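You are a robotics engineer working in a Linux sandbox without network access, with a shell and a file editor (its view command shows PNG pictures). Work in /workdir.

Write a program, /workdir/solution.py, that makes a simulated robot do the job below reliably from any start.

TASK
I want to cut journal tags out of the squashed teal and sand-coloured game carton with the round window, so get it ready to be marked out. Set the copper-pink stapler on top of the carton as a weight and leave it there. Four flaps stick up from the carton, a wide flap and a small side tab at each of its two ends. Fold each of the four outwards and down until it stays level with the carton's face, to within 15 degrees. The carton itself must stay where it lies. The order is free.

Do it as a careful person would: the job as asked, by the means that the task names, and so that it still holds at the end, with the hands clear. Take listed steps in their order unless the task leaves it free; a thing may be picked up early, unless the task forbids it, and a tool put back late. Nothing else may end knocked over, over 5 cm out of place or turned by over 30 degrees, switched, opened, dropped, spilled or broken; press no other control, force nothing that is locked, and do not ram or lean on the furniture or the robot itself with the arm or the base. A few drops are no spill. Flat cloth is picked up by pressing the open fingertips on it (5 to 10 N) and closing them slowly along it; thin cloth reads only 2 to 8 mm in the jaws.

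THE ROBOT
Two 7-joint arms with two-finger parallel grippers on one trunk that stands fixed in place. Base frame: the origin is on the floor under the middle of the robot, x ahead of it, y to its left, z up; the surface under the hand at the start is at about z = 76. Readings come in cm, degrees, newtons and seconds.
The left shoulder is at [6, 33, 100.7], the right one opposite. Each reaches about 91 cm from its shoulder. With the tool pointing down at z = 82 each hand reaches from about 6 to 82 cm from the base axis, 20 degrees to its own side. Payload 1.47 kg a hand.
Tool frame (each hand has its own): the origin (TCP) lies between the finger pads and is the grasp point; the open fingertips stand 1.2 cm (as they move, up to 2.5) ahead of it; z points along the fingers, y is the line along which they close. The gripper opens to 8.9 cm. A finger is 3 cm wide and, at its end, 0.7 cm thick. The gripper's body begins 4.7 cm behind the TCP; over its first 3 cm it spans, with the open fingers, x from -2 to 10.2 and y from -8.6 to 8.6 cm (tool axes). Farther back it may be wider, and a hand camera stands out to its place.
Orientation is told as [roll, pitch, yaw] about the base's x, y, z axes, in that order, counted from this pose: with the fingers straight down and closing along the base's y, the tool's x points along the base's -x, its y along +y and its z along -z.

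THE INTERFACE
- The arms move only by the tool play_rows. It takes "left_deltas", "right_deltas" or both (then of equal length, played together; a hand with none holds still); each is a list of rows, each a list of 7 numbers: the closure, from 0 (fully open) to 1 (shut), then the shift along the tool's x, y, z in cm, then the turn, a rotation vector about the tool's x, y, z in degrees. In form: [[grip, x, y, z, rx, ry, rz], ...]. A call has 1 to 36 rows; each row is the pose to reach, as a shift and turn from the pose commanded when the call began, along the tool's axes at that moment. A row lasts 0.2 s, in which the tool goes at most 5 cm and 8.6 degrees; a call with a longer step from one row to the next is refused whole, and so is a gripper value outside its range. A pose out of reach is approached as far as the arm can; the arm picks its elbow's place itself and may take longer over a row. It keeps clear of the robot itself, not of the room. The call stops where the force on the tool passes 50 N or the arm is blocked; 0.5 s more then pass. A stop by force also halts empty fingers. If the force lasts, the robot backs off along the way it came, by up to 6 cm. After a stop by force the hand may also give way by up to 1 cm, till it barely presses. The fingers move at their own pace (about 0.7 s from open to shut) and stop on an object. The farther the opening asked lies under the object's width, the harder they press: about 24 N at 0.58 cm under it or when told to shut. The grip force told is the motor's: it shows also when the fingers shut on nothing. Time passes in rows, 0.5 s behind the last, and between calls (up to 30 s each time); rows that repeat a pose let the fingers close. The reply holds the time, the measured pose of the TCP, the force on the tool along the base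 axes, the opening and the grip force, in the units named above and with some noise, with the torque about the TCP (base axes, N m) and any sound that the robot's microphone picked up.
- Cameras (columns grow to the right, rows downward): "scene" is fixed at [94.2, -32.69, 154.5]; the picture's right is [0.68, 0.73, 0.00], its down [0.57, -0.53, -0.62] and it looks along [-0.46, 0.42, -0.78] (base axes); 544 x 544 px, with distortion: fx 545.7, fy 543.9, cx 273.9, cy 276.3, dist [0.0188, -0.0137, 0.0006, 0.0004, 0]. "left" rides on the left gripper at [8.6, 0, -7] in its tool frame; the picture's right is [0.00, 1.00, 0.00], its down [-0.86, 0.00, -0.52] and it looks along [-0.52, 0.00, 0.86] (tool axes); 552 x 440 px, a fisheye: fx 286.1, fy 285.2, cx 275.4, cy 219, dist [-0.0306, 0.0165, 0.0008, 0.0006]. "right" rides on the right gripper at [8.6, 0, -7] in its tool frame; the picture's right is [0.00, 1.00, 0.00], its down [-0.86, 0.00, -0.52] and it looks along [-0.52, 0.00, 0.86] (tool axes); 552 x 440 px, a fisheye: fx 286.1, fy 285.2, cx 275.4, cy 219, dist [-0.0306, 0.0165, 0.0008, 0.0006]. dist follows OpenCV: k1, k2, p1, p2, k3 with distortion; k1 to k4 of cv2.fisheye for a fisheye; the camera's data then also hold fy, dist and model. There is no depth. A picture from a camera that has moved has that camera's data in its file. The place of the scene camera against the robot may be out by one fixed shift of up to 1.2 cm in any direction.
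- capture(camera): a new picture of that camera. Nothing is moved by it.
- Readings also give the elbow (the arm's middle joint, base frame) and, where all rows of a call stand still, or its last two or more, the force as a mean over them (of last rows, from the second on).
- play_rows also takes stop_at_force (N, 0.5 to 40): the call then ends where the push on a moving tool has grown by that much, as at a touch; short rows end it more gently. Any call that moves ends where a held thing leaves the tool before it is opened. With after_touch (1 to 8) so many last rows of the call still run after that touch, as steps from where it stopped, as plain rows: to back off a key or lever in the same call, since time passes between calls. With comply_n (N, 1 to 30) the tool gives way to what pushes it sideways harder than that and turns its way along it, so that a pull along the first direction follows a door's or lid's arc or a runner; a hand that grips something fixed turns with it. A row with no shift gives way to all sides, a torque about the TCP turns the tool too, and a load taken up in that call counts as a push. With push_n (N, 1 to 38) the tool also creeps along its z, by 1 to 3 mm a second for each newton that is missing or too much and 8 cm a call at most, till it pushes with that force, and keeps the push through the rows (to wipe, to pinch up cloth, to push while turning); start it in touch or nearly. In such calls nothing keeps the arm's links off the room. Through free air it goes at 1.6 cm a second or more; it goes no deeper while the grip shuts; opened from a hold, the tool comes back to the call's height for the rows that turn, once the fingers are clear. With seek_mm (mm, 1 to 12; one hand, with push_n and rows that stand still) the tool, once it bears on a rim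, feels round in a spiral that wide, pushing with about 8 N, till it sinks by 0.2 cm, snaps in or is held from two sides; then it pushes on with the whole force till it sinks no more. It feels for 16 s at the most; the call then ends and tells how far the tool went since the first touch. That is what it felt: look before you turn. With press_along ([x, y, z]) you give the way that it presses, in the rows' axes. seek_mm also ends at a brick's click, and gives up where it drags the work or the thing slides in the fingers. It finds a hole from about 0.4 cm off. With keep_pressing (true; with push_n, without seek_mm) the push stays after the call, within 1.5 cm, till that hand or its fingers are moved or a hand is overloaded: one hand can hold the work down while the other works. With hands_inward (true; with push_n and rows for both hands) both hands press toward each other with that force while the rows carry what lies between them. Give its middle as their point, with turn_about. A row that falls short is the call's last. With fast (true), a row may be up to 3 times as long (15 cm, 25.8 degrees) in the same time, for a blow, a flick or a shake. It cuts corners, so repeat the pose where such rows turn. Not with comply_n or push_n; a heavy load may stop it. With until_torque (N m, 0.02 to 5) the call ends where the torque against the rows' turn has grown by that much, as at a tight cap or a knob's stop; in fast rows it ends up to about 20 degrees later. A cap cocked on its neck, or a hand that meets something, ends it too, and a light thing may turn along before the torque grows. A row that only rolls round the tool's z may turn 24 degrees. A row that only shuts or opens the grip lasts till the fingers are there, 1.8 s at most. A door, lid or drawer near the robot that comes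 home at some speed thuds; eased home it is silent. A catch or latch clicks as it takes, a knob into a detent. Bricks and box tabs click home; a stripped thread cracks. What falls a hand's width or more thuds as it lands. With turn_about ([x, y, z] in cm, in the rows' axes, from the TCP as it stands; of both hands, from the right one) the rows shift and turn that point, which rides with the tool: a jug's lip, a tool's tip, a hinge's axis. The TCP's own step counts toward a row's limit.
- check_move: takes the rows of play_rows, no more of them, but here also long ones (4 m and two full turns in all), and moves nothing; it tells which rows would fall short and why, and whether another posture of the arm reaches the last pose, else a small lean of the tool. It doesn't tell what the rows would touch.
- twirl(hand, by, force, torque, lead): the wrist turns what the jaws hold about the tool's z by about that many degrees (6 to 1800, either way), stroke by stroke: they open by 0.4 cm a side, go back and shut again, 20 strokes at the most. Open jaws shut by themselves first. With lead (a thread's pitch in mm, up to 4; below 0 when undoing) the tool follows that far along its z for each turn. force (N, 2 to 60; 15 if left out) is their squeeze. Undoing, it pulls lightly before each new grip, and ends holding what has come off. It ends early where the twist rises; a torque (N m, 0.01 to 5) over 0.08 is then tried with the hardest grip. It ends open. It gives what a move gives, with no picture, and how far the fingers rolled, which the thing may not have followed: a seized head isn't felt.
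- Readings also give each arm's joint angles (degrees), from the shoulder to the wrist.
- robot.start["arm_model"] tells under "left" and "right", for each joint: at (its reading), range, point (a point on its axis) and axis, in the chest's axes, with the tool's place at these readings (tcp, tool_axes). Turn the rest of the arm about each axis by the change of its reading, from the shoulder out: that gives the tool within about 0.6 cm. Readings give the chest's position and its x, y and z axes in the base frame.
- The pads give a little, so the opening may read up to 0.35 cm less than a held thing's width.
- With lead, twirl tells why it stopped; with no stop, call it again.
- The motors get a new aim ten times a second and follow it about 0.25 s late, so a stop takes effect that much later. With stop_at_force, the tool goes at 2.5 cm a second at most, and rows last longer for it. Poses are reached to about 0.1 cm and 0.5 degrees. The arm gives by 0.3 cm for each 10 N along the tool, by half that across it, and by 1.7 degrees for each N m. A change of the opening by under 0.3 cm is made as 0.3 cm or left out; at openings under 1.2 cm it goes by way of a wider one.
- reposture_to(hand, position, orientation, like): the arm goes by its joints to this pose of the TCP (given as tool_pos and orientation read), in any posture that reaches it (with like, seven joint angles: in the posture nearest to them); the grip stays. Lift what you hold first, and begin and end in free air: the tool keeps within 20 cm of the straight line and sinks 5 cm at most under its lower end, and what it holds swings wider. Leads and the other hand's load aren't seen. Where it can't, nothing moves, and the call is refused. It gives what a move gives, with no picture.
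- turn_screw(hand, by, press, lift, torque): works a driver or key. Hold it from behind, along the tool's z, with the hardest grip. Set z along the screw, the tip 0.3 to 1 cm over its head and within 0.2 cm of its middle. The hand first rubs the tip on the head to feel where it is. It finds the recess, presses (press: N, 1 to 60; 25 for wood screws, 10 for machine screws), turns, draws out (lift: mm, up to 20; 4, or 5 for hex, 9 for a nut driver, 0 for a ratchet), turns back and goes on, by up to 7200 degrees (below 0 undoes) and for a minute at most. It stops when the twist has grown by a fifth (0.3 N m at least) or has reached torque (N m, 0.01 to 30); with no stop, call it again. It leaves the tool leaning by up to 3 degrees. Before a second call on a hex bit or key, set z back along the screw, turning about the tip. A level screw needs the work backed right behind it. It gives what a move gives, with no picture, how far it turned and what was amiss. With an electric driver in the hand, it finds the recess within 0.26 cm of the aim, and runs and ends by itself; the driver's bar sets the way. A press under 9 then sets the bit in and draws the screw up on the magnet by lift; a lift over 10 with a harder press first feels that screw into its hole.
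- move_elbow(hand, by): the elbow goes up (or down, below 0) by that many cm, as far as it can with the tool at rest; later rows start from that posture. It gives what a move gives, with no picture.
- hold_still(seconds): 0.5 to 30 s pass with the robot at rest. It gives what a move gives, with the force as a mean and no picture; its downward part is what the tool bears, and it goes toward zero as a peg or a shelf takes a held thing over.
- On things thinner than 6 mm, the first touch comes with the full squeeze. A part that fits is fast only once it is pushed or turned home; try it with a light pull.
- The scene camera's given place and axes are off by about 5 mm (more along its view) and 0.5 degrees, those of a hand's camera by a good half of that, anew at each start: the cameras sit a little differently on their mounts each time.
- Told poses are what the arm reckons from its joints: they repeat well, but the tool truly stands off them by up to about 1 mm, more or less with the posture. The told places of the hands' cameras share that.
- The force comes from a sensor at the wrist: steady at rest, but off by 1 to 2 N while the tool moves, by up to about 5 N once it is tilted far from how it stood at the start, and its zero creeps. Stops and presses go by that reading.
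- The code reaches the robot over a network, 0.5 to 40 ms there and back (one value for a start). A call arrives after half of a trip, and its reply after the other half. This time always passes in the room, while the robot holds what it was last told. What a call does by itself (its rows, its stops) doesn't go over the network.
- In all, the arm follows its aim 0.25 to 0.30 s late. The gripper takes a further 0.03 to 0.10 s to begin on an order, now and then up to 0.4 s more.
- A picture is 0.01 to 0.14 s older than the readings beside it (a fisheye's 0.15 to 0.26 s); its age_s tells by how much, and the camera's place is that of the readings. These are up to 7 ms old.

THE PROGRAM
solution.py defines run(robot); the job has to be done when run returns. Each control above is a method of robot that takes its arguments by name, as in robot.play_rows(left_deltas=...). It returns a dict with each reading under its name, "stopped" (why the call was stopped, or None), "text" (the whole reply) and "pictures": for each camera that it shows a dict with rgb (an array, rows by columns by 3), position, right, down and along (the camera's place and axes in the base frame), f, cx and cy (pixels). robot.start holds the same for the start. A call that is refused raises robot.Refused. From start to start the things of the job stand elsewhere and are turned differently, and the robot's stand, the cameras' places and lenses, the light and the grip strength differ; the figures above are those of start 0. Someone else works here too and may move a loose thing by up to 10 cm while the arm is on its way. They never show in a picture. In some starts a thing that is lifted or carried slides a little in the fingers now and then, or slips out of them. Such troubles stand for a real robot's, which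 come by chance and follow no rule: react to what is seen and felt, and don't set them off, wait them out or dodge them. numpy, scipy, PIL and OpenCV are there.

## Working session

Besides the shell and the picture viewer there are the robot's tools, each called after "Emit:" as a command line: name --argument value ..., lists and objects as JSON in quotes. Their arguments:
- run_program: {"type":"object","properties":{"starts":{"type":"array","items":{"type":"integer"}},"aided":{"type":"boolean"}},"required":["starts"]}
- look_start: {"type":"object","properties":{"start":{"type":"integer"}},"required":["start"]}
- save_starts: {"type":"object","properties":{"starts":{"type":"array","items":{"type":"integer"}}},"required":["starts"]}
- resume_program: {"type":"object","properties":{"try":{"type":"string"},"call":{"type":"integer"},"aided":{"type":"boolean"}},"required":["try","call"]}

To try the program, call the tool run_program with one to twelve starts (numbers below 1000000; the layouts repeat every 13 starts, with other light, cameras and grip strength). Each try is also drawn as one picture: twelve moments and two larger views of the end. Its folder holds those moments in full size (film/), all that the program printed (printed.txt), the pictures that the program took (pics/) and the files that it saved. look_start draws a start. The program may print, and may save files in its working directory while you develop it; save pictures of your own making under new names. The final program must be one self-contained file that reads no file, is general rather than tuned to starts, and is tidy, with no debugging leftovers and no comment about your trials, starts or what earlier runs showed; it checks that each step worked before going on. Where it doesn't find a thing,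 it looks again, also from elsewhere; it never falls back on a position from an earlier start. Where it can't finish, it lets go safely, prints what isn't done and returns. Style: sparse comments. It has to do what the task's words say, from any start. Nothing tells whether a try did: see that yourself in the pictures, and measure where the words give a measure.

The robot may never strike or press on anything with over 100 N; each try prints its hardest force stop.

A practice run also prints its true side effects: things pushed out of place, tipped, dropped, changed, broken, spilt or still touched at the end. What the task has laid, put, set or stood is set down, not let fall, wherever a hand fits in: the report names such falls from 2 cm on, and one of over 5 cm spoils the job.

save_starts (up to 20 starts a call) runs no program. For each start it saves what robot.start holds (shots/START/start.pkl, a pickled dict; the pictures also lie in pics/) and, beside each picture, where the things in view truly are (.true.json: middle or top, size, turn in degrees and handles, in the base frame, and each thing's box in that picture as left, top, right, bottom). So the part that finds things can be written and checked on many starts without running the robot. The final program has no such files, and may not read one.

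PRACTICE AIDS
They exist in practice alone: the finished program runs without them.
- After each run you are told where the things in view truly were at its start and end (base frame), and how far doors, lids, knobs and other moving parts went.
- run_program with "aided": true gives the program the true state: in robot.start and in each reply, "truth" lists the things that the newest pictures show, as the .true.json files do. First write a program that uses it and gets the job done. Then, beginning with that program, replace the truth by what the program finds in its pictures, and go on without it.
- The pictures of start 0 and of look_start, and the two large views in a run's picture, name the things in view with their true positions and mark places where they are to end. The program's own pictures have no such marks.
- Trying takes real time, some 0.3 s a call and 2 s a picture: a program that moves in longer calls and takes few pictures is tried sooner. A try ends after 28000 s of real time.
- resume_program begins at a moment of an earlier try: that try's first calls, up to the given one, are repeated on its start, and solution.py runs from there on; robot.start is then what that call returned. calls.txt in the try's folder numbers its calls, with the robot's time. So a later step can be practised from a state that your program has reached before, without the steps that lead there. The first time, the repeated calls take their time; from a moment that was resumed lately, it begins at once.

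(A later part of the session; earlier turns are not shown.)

Emit:
run_program --starts '[1,2,4]' --aided true

```text
start 1: the program ran to its end; ended at 151 s after 90 calls; force stops 0; side effects: none; picture: runs/010_start1/film.png
truly, at the start (base frame, cm): rose-gold stapler middle [47.0, -5.4, 77.4], turned 171.0 degrees; flattened game carton middle [72.4, -1.2, 77.0], turned -90.0 degrees; barcode flap of the game carton middle [60.4, 0.4, 80.7], turned to 70.0 degrees (shut -5.0, open 150.0); blue side tab of the game carton middle [62.7, -8.4, 78.6], turned to 70.0 degrees (shut -5.0, open 150.0); top flap of the game carton middle [83.1, 2.1, 81.4], turned to 70.0 degrees (shut -5.0, open 150.0); sand side tab of the game carton middle [83.6, -6.6, 78.6], turned to 70.0 degrees (shut -5.0, open 150.0); stapler arm middle [46.2, -5.2, 80.7], turned to -0.0 degrees (shut 0.0, open 7.0); cap of the glue pen middle [68.5, -31.9, 87.1], turned -116.0 degrees; staple magazine middle [46.9, -5.4, 78.6], turned to -0.0 degrees (shut 0.0, open 4.0); cream hang card with a checked header middle [62.7, -20.5, 76.2], turned -85.0 degrees; glue pen middle [68.6, -31.8, 81.8], turned -116.0 degrees; plain white card middle [65.3, -19.3, 76.0], turned -97.0 degrees; blank manila tag middle [61.0, 20.0, 76.0], turned -84.0 degrees; aged tan card middle [68.9, -31.5, 76.1], turned -135.0 degrees; brown kraft card middle [66.0, -38.9, 76.0], turned -56.0 degrees; windmill postage stamp middle [70.3, -17.3, 76.3], turned -86.0 degrees
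truly, at the end (base frame, cm): rose-gold stapler middle [73.1, -0.3, 79.3], turned -176.0 degrees; flattened game carton middle [72.4, -1.2, 77.0], turned -90.0 degrees; barcode flap of the game carton middle [58.8, 0.3, 77.6], turned to 7.7 degrees (shut -5.0, open 150.0); blue side tab of the game carton middle [61.6, -8.2, 77.4], turned to 9.2 degrees (shut -5.0, open 150.0); top flap of the game carton middle [85.9, 2.1, 78.3], turned to 2.1 degrees (shut -5.0, open 150.0); sand side tab of the game carton middle [84.5, -6.0, 77.3], turned to 3.3 degrees (shut -5.0, open 150.0); cap of the glue pen middle [68.5, -31.9, 87.1], turned -116.0 degrees; glue pen middle [68.6, -31.8, 81.8], turned -116.0 degrees; brown kraft card middle [66.0, -38.9, 76.0], turned -56.0 degrees; strip of white gauze middle [54.5, -63.0, 76.1], its own corners [[52.3, -56.0, 76.1], [53.1, -70.5, 76.0], [56.7, -70.3, 76.0], [55.7, -55.6, 76.2]], 96% lying open; blank manila tag middle [61.0, 20.0, 76.0], turned -84.0 degrees; cream hang card with a checked header middle [62.7, -20.5, 76.2], turned -85.0 degrees; aged tan card middle [68.9, -31.5, 76.1], turned -134.0 degrees; plain white card middle [65.3, -19.3, 76.0], turned -97.0 degrees; strip of tape backing middle [71.2, -32.7, 76.2], its own corners [[70.3, -31.6, 76.3], [71.3, -34.2, 76.2], [72.1, -34.0, 76.2], [70.9, -31.2, 76.3]], 100% lying open
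truly, parts that move: barcode flap of the game carton turns from -5 (shut) to 150 (open) degrees: 70 at the start, 7.7 to 70 on the way, 7.7 at the end; blue side tab of the game carton turns from -5 (shut) to 150 (open) degrees: 70 at the start, 9.2 to 70 on the way, 9.2 at the end; top flap of the game carton turns from -5 (shut) to 150 (open) degrees: 70 at the start, 2.1 to 70 on the way, 2.1 at the end; sand side tab of the game carton turns from -5 (shut) to 150 (open) degrees: 70 at the start, 3.3 to 70 on the way, 3.3 at the end; stapler arm turns from 0 (shut) to 7 (open) degrees: -0 at the start, -0 to -0 on the way, -0 at the end; staple magazine turns from 0 (shut) to 4 (open) degrees: -0 at the start, -0 to -0 on the way, -0 at the end

start 2: the program ran to its end; ended at 152 s after 89 calls; force stops 0; side effects: none; picture: runs/010_start2/film.png
truly, at the start (base frame, cm): rose-gold stapler middle [25.6, 10.8, 77.4], turned 61.0 degrees; flattened game carton middle [67.4, -6.2, 77.0], turned -90.0 degrees; barcode flap of the game carton middle [55.4, -4.6, 80.7], turned to 70.0 degrees (shut -5.0, open 150.0); blue side tab of the game carton middle [57.7, -13.4, 78.6], turned to 70.0 degrees (shut -5.0, open 150.0); top flap of the game carton middle [78.1, -2.9, 81.4], turned to 70.0 degrees (shut -5.0, open 150.0); sand side tab of the game carton middle [78.6, -11.6, 78.6], turned to 70.0 degrees (shut -5.0, open 150.0); cap of the glue pen middle [63.5, -36.9, 87.1], turned -116.0 degrees; glue pen middle [63.6, -36.8, 81.8], turned -116.0 degrees; cream hang card with a checked header middle [57.7, -25.5, 76.2], turned -85.0 degrees; plain white card middle [60.3, -24.3, 76.0], turned -97.0 degrees; windmill postage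 stamp middle [65.3, -22.3, 76.3], turned -86.0 degrees; plum-headed sticker card sealed in its sleeve middle [67.4, -22.3, 76.1], turned -132.0 degrees; aged tan card middle [63.9, -36.5, 76.1], turned -135.0 degrees; thin torn strip middle [69.2, -34.9, 76.0], its own corners [[67.9, -33.0, 76.0], [69.6, -37.3, 76.0], [69.9, -37.3, 76.0], [69.6, -34.7, 76.0]], 100% lying open; strip of tape backing middle [66.2, -37.7, 76.2], its own corners [[65.3, -36.5, 76.3], [66.3, -39.2, 76.2], [67.1, -39.0, 76.2], [65.9, -36.2, 76.3]], 100% lying open; blank manila tag middle [56.0, 15.0, 76.0], turned -84.0 degrees
truly, at the end (base frame, cm): rose-gold stapler middle [68.4, -5.2, 79.3], turned 4.0 degrees; flattened game carton middle [67.5, -6.2, 77.0], turned -90.0 degrees; barcode flap of the game carton middle [53.8, -4.7, 77.5], turned to 6.6 degrees (shut -5.0, open 150.0); blue side tab of the game carton middle [56.7, -13.2, 77.3], turned to 8.3 degrees (shut -5.0, open 150.0); top flap of the game carton middle [80.9, -2.8, 78.2], turned to 0.9 degrees (shut -5.0, open 150.0); sand side tab of the game carton middle [79.6, -11.0, 77.3], turned to 4.9 degrees (shut -5.0, open 150.0); cap of the glue pen middle [63.5, -36.9, 87.1], turned -116.0 degrees; glue pen middle [63.6, -36.8, 81.8], turned -116.0 degrees; brown kraft card middle [61.0, -43.9, 76.0], turned -56.0 degrees; cream hang card with a checked header middle [57.7, -25.5, 76.2], turned -85.0 degrees; aged tan card middle [63.9, -36.5, 76.1], turned -135.0 degrees; plain white card middle [60.3, -24.3, 76.0], turned -97.0 degrees; strip of tape backing middle [66.2, -37.7, 76.2], its own corners [[65.3, -36.5, 76.3], [66.3, -39.2, 76.2], [67.1, -39.0, 76.2], [65.9, -36.2, 76.3]], 100% lying open; blank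 manila tag middle [56.0, 15.0, 76.0], turned -84.0 degrees; strip of white gauze middle [49.5, -68.0, 76.1], its own corners [[47.3, -61.0, 76.1], [48.1, -75.5, 76.0], [51.7, -75.3, 76.0], [50.7, -60.6, 76.2]], 96% lying open; thin torn strip middle [69.2, -34.9, 76.0], its own corners [[67.9, -33.0, 76.0], [69.6, -37.3, 76.0], [69.9, -37.3, 76.0], [69.6, -34.7, 76.0]], 100% lying open
truly, parts that move: barcode flap of the game carton turns from -5 (shut) to 150 (open) degrees: 70 at the start, 6.6 to 70 on the way, 6.6 at the end; blue side tab of the game carton turns from -5 (shut) to 150 (open) degrees: 70 at the start, 8.3 to 70 on the way, 8.3 at the end; top flap of the game carton turns from -5 (shut) to 150 (open) degrees: 70 at the start, 0.9 to 70 on the way, 0.9 at the end; sand side tab of the game carton turns from -5 (shut) to 150 (open) degrees: 70 at the start, 4.9 to 70 on the way, 4.9 at the end; stapler arm turns from 0 (shut) to 7 (open) degrees: -0 at the start, -0 to -0 on the way, -0 at the end; staple magazine turns from 0 (shut) to 4 (open) degrees: -0 at the start, -0 to -0 on the way, -0 at the end

start 4: the program ran to its end; ended at 127 s after 78 calls; force stops 0; side effects: none; picture: runs/010_start4/film.png
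truly, at the start (base frame, cm): rose-gold stapler middle [40.2, 21.8, 77.4], turned -65.0 degrees; flattened game carton middle [67.4, 3.8, 77.0], turned -90.0 degrees; barcode flap of the game carton middle [55.4, 5.4, 80.7], turned to 70.0 degrees (shut -5.0, open 150.0); blue side tab of the game carton middle [57.7, -3.4, 78.6], turned to 70.0 degrees (shut -5.0, open 150.0); top flap of the game carton middle [78.1, 7.1, 81.4], turned to 70.0 degrees (shut -5.0, open 150.0); sand side tab of the game carton middle [78.6, -1.6, 78.6], turned to 70.0 degrees (shut -5.0, open 150.0); blank manila tag middle [56.0, 25.0, 76.0], turned -84.0 degrees; stapler arm middle [40.6, 21.1, 80.7], turned to -0.0 degrees (shut 0.0, open 7.0); staple magazine middle [40.3, 21.8, 78.6], turned to -0.0 degrees (shut 0.0, open 4.0); blank ivory tag middle [70.0, 26.0, 76.0], turned -98.0 degrees; blank sage tag middle [71.0, 34.0, 76.0], turned -86.0 degrees; long white offcut middle [57.4, 13.6, 76.0], turned -89.0 degrees; cap of the glue pen middle [63.5, -26.9, 87.1], turned -116.0 degrees; cream hang card with a checked header middle [57.7, -15.5, 76.2], turned -85.0 degrees; plain white card middle [60.3, -14.3, 76.0], turned -97.0 degrees; glue pen middle [63.6, -26.8, 81.8], turned -116.0 degrees
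truly, at the end (base frame, cm): rose-gold stapler middle [68.2, 4.6, 79.3], turned 5.0 degrees; flattened game carton middle [67.5, 3.8, 77.0], turned -90.0 degrees; barcode flap of the game carton middle [53.8, 5.1, 77.6], turned to 7.3 degrees (shut -5.0, open 150.0); blue side tab of the game carton middle [56.8, -3.3, 77.3], turned to 7.5 degrees (shut -5.0, open 150.0); top flap of the game carton middle [80.9, 7.3, 78.3], turned to 1.8 degrees (shut -5.0, open 150.0); sand side tab of the game carton middle [79.7, -0.9, 77.4], turned to 7.8 degrees (shut -5.0, open 150.0); cap of the glue pen middle [63.5, -26.9, 87.1], turned -116.0 degrees; strip of white gauze middle [49.5, -58.0, 76.1], its own corners [[47.3, -51.0, 76.1], [48.1, -65.5, 76.0], [51.7, -65.3, 76.0], [50.7, -50.6, 76.2]], 96% lying open; blank manila tag middle [56.0, 25.0, 76.0], turned -84.0 degrees; glue pen middle [63.6, -26.8, 81.8], turned -116.0 degrees; brown kraft card middle [61.0, -33.9, 76.0], turned -56.0 degrees; aged tan card middle [63.9, -26.5, 76.1], turned -135.0 degrees; pale yellow card middle [67.2, -42.8, 76.0], turned -96.0 degrees; cream hang card with a checked header middle [57.7, -15.5, 76.2], turned -85.0 degrees; strip of tape backing middle [66.2, -27.7, 76.2], its own corners [[65.3, -26.5, 76.3], [66.3, -29.2, 76.2], [67.1, -29.0, 76.2], [65.9, -26.2, 76.3]], 100% lying open; long white offcut middle [57.4, 13.6, 76.0], turned -89.0 degrees
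truly, parts that move: barcode flap of the game carton turns from -5 (shut) to 150 (open) degrees: 70 at the start, 7.3 to 70 on the way, 7.3 at the end; blue side tab of the game carton turns from -5 (shut) to 150 (open) degrees: 70 at the start, 7.5 to 70 on the way, 7.5 at the end; top flap of the game carton turns from -5 (shut) to 150 (open) degrees: 70 at the start, 1.8 to 70 on the way, 1.8 at the end; sand side tab of the game carton turns from -5 (shut) to 150 (open) degrees: 70 at the start, 7.8 to 70 on the way, 7.8 at the end; stapler arm turns from 0 (shut) to 7 (open) degrees: -0 at the start, -0 to -0 on the way, -0 at the end; staple magazine turns from 0 (shut) to 4 (open) degrees: -0 at the start, -0 to -0 on the way, -0 at the end
```

```bash
cd /workdir; sed -n '/locate_stapler/,$p' runs/010_start1/log.txt | cut -c1-200; tail -n 12 runs/010_start2/log.txt | cut -c1-200; tail -n 3 runs/010_start4/log.txt
```

```text
  98.5 locate_stapler[] S[47.52, -5.79, 76.03, 352.24, 0.0] | T[-4, 8, 9, 3] c[72.2, 1.2] s[47.0, -5.4, 77.4] 171.0 0
 110.5 line_up['left'] S[46.89, -5.43, 76.03, 170.53, 0.0] | T[-4, 8, 9, 3] c[72.2, 1.2] s[47.0, -5.4, 77.4] 171.0 0
       111.7 pick_up play tcp[48.0, -5.63, 86.15] gap6.65 F[-0.3, -0.2, 0.3] M[0.01, -0.02, 0.01] inhand[-3.7, -0.0, 8.0] z77.4 tilt0 arm-0.0
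       115.4 pick_up play tcp[48.11, -5.62, 79.06] gap6.65 F[-0.4, -0.5, 0.5] M[0.06, -0.02, 0.01] inhand[-1.6, -0.0, 1.2] z77.4 tilt0 arm-0.0
       115.4 pick_up capt tcp[48.11, -5.62, 79.06] gap6.65 F[-0.4, -0.5, 0.5] M[0.06, -0.02, 0.01] inhand[-1.6, -0.0, 1.2] z77.4 tilt0 arm-0.0
       117.5 pick_up play tcp[48.12, -5.62, 79.07] gap2.8 F[-0.1, -0.3, 0.5] M[0.09, -0.02, 0.05] inhand[-1.6, -0.0, 1.2] z77.4 tilt0 arm-0.0
       117.5 pick_up capt tcp[48.12, -5.62, 79.07] gap2.8 F[-0.1, -0.3, 0.5] M[0.09, -0.02, 0.05] inhand[-1.6, -0.0, 1.2] z77.4 tilt0 arm-0.0
 117.5 pick_up[] S[46.89, -5.43, 76.03, 170.53, 0.0] | T[-4, 8, 9, 3] c[72.2, 1.2] s[47.0, -5.4, 77.4] 170.0 0
       118.9 carry play tcp[48.14, -5.62, 81.06] gap2.8 F[0.1, -0.3, -1.9] M[0.03, 0.01, 0.0] inhand[-1.7, 0.1, 1.5] z79.1 tilt3 arm-0.0
       118.9 carry capt tcp[48.14, -5.62, 81.06] gap2.8 F[0.1, -0.3, -1.9] M[0.03, 0.01, 0.0] inhand[-1.7, 0.1, 1.5] z79.1 tilt3 arm-0.0
       120.2 carry play tcp[45.48, -5.76, 81.21] gap2.8 F[0.0, -0.2, -2.0] M[0.02, -0.01, 0.01] inhand[-1.8, 0.0, 1.5] z79.2 tilt3 arm-0.0
       122.9 carry play tcp[44.17, 13.1, 81.1] gap2.8 F[-0.2, -0.3, -1.9] M[0.04, -0.03, 0.01] inhand[-1.7, 0.0, 1.5] z79.2 tilt3 arm-0.0
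       122.9 carry capt tcp[44.17, 13.1, 81.1] gap2.8 F[-0.2, -0.3, -1.9] M[0.04, -0.03, 0.01] inhand[-1.7, 0.0, 1.5] z79.2 tilt3 arm-0.0
       126.6 carry play tcp[71.09, 15.08, 81.22] gap2.8 F[-0.3, -0.3, -1.8] M[0.03, -0.04, 0.0] inhand[-1.7, -0.0, 1.4] z79.3 tilt4 arm-0.0
       126.6 carry capt tcp[71.09, 15.08, 81.22] gap2.8 F[-0.3, -0.3, -1.8] M[0.03, -0.04, 0.0] inhand[-1.7, -0.0, 1.4] z79.3 tilt4 arm-0.0
       127.8 carry play tcp[71.1, 15.02, 83.05] gap2.8 F[-0.4, -0.5, -1.7] M[0.06, -0.05, 0.0] inhand[-1.7, 0.0, 1.5] z81.1 tilt3 arm-0.0
       130.2 carry play tcp[74.09, -0.26, 82.91] gap2.8 F[-0.3, -0.4, -2.2] M[0.04, -0.04, 0.01] inhand[-1.7, -0.0, 1.5] z81.0 tilt3 arm-0.0
       130.2 carry capt tcp[74.09, -0.26, 82.91] gap2.8 F[-0.3, -0.4, -2.2] M[0.04, -0.04, 0.01] inhand[-1.7, -0.0, 1.5] z81.0 tilt3 arm-0.0
 130.2 carry['left'] S[46.89, -5.43, 76.03, 170.53, 0.0] | T[-4, 8, 9, 3] c[72.2, 1.2] s[72.9, -0.3, 81.0] -176.0 3
       133.7 let_go play tcp[74.21, -0.19, 81.26] gap2.8 F[-0.4, 0.0, -1.2] M[0.05, -0.03, 0.02] inhand[-1.7, 0.0, 1.5] z79.3 tilt0 arm-0.0
       135.6 let_go play tcp[74.13, -0.25, 81.24] gap6.65 F[-0.3, -0.5, 0.3] M[0.05, -0.02, 0.01] inhand[-1.6, -0.0, 1.5] z79.3 tilt1 arm-0.0
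 137.5 let_go['left'] S[46.89, -5.43, 76.03, 170.53, 0.0] | T[-4, 8, 9, 3] c[72.2, 1.2] s[73.1, -0.3, 79.3] -176.0 1
 145.9 inspect['left'] C[72.22, 0.95, 77.93, 4.01, 0.0] A[-6, -12, -2, 5] S[73.17, -0.47, 77.93, -176.42, 0.0] | T[-4, 8, 9, 3] c[72.2, 1.2] s[73.1, -0.3, 79.3] -176.0 1
 145.9 set_stapler[] S[73.17, -0.47, 77.93, -176.42, 0.0] | T[-4, 8, 9, 3] c[72.2, 1.2] s[73.1, -0.3, 79.3] -176.0 1
       122.6 carry capt tcp[25.17, 9.83, 81.1] gap2.81 F[0.0, 0.0, -2.5] M[0.01, 0.02, 0.0] inhand[0.7, -0.1, 1.9] z79.4 tilt0 arm-0.0
       127.7 carry play tcp[66.64, 9.96, 81.3] gap2.81 F[0.2, -0.1, -2.4] M[0.02, 0.05, 0.01] inhand[0.7, -0.1, 1.9] z79.6 tilt0 arm-0.0
       127.7 carry capt tcp[66.64, 9.96, 81.3] gap2.81 F[0.2, -0.1, -2.4] M[0.02, 0.05, 0.01] inhand[0.7, -0.1, 1.9] z79.6 tilt0 arm-0.0
       129.0 carry play tcp[66.67, 9.97, 83.0] gap2.81 F[0.1, -0.2, -2.3] M[0.03, 0.04, 0.0] inhand[0.7, -0.0, 1.9] z81.3 tilt0 arm-0.0
       131.4 carry play tcp[67.31, -5.37, 83.06] gap2.81 F[0.0, -0.2, -2.4] M[0.01, 0.04, 0.01] inhand[0.7, -0.0, 1.9] z81.3 tilt0 arm-0.0
       131.4 carry capt tcp[67.31, -5.37, 83.06] gap2.81 F[0.0, -0.2, -2.4] M[0.01, 0.04, 0.01] inhand[0.7, -0.0, 1.8] z81.4 tilt0 arm-0.0
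 131.4 carry['left'] S[25.75, 10.85, 76.08, 61.24, 0.0] | T[-5, 7, 8, 5] c[67.3, -3.8] s[68.4, -5.3, 81.4] 4.0 0
       135.2 let_go play tcp[67.37, -5.33, 81.07] gap2.81 F[0.1, -0.3, -2.3] M[0.05, 0.04, 0.02] inhand[0.6, -0.1, 1.9] z79.3 tilt0 arm-0.0
       137.1 let_go play tcp[67.38, -5.33, 81.08] gap6.63 F[0.1, -0.1, 0.0] M[0.02, 0.01, 0.01] inhand[0.6, -0.1, 2.0] z79.3 tilt1 arm-0.0
 138.9 let_go['left'] S[25.75, 10.85, 76.08, 61.24, 0.0] | T[-5, 7, 8, 5] c[67.3, -3.8] s[68.4, -5.2, 79.3] 4.0 1
 147.2 inspect['left'] C[67.6, -3.99, 77.98, 4.24, 0.0] A[-8, 6, -2, 10] S[68.95, -5.46, 77.98, 4.52, 0.0] | T[-5, 7, 8, 5] c[67.3, -3.8] s[68.4, -5.2, 79.3] 4.0 1
 147.2 set_stapler[] S[68.95, -5.46, 77.98, 4.52, 0.0] | T[-5, 7, 8, 5] c[67.3, -3.8] s[68.4, -5.2, 79.3] 4.0 1
 116.9 let_go['left'] S[40.04, 22.05, 75.91, 294.45, 0.0] | T[-5, 8, 8, 8] c[67.3, 6.2] s[68.2, 4.6, 79.3] 5.0 1
 122.6 inspect['left'] C[66.97, 5.89, 77.81, 4.77, 0.0] A[-7, 6, -2, 8] S[68.22, 4.2, 77.81, 363.41, 0.0] | T[-5, 8, 8, 8] c[67.3, 6.2] s[68.2, 4.6, 79.3] 5.0 1
 122.6 set_stapler[] S[68.22, 4.2, 77.81, 363.41, 0.0] | T[-5, 8, 8, 8] c[67.3, 6.2] s[68.2, 4.6, 79.3] 5.0 1
```

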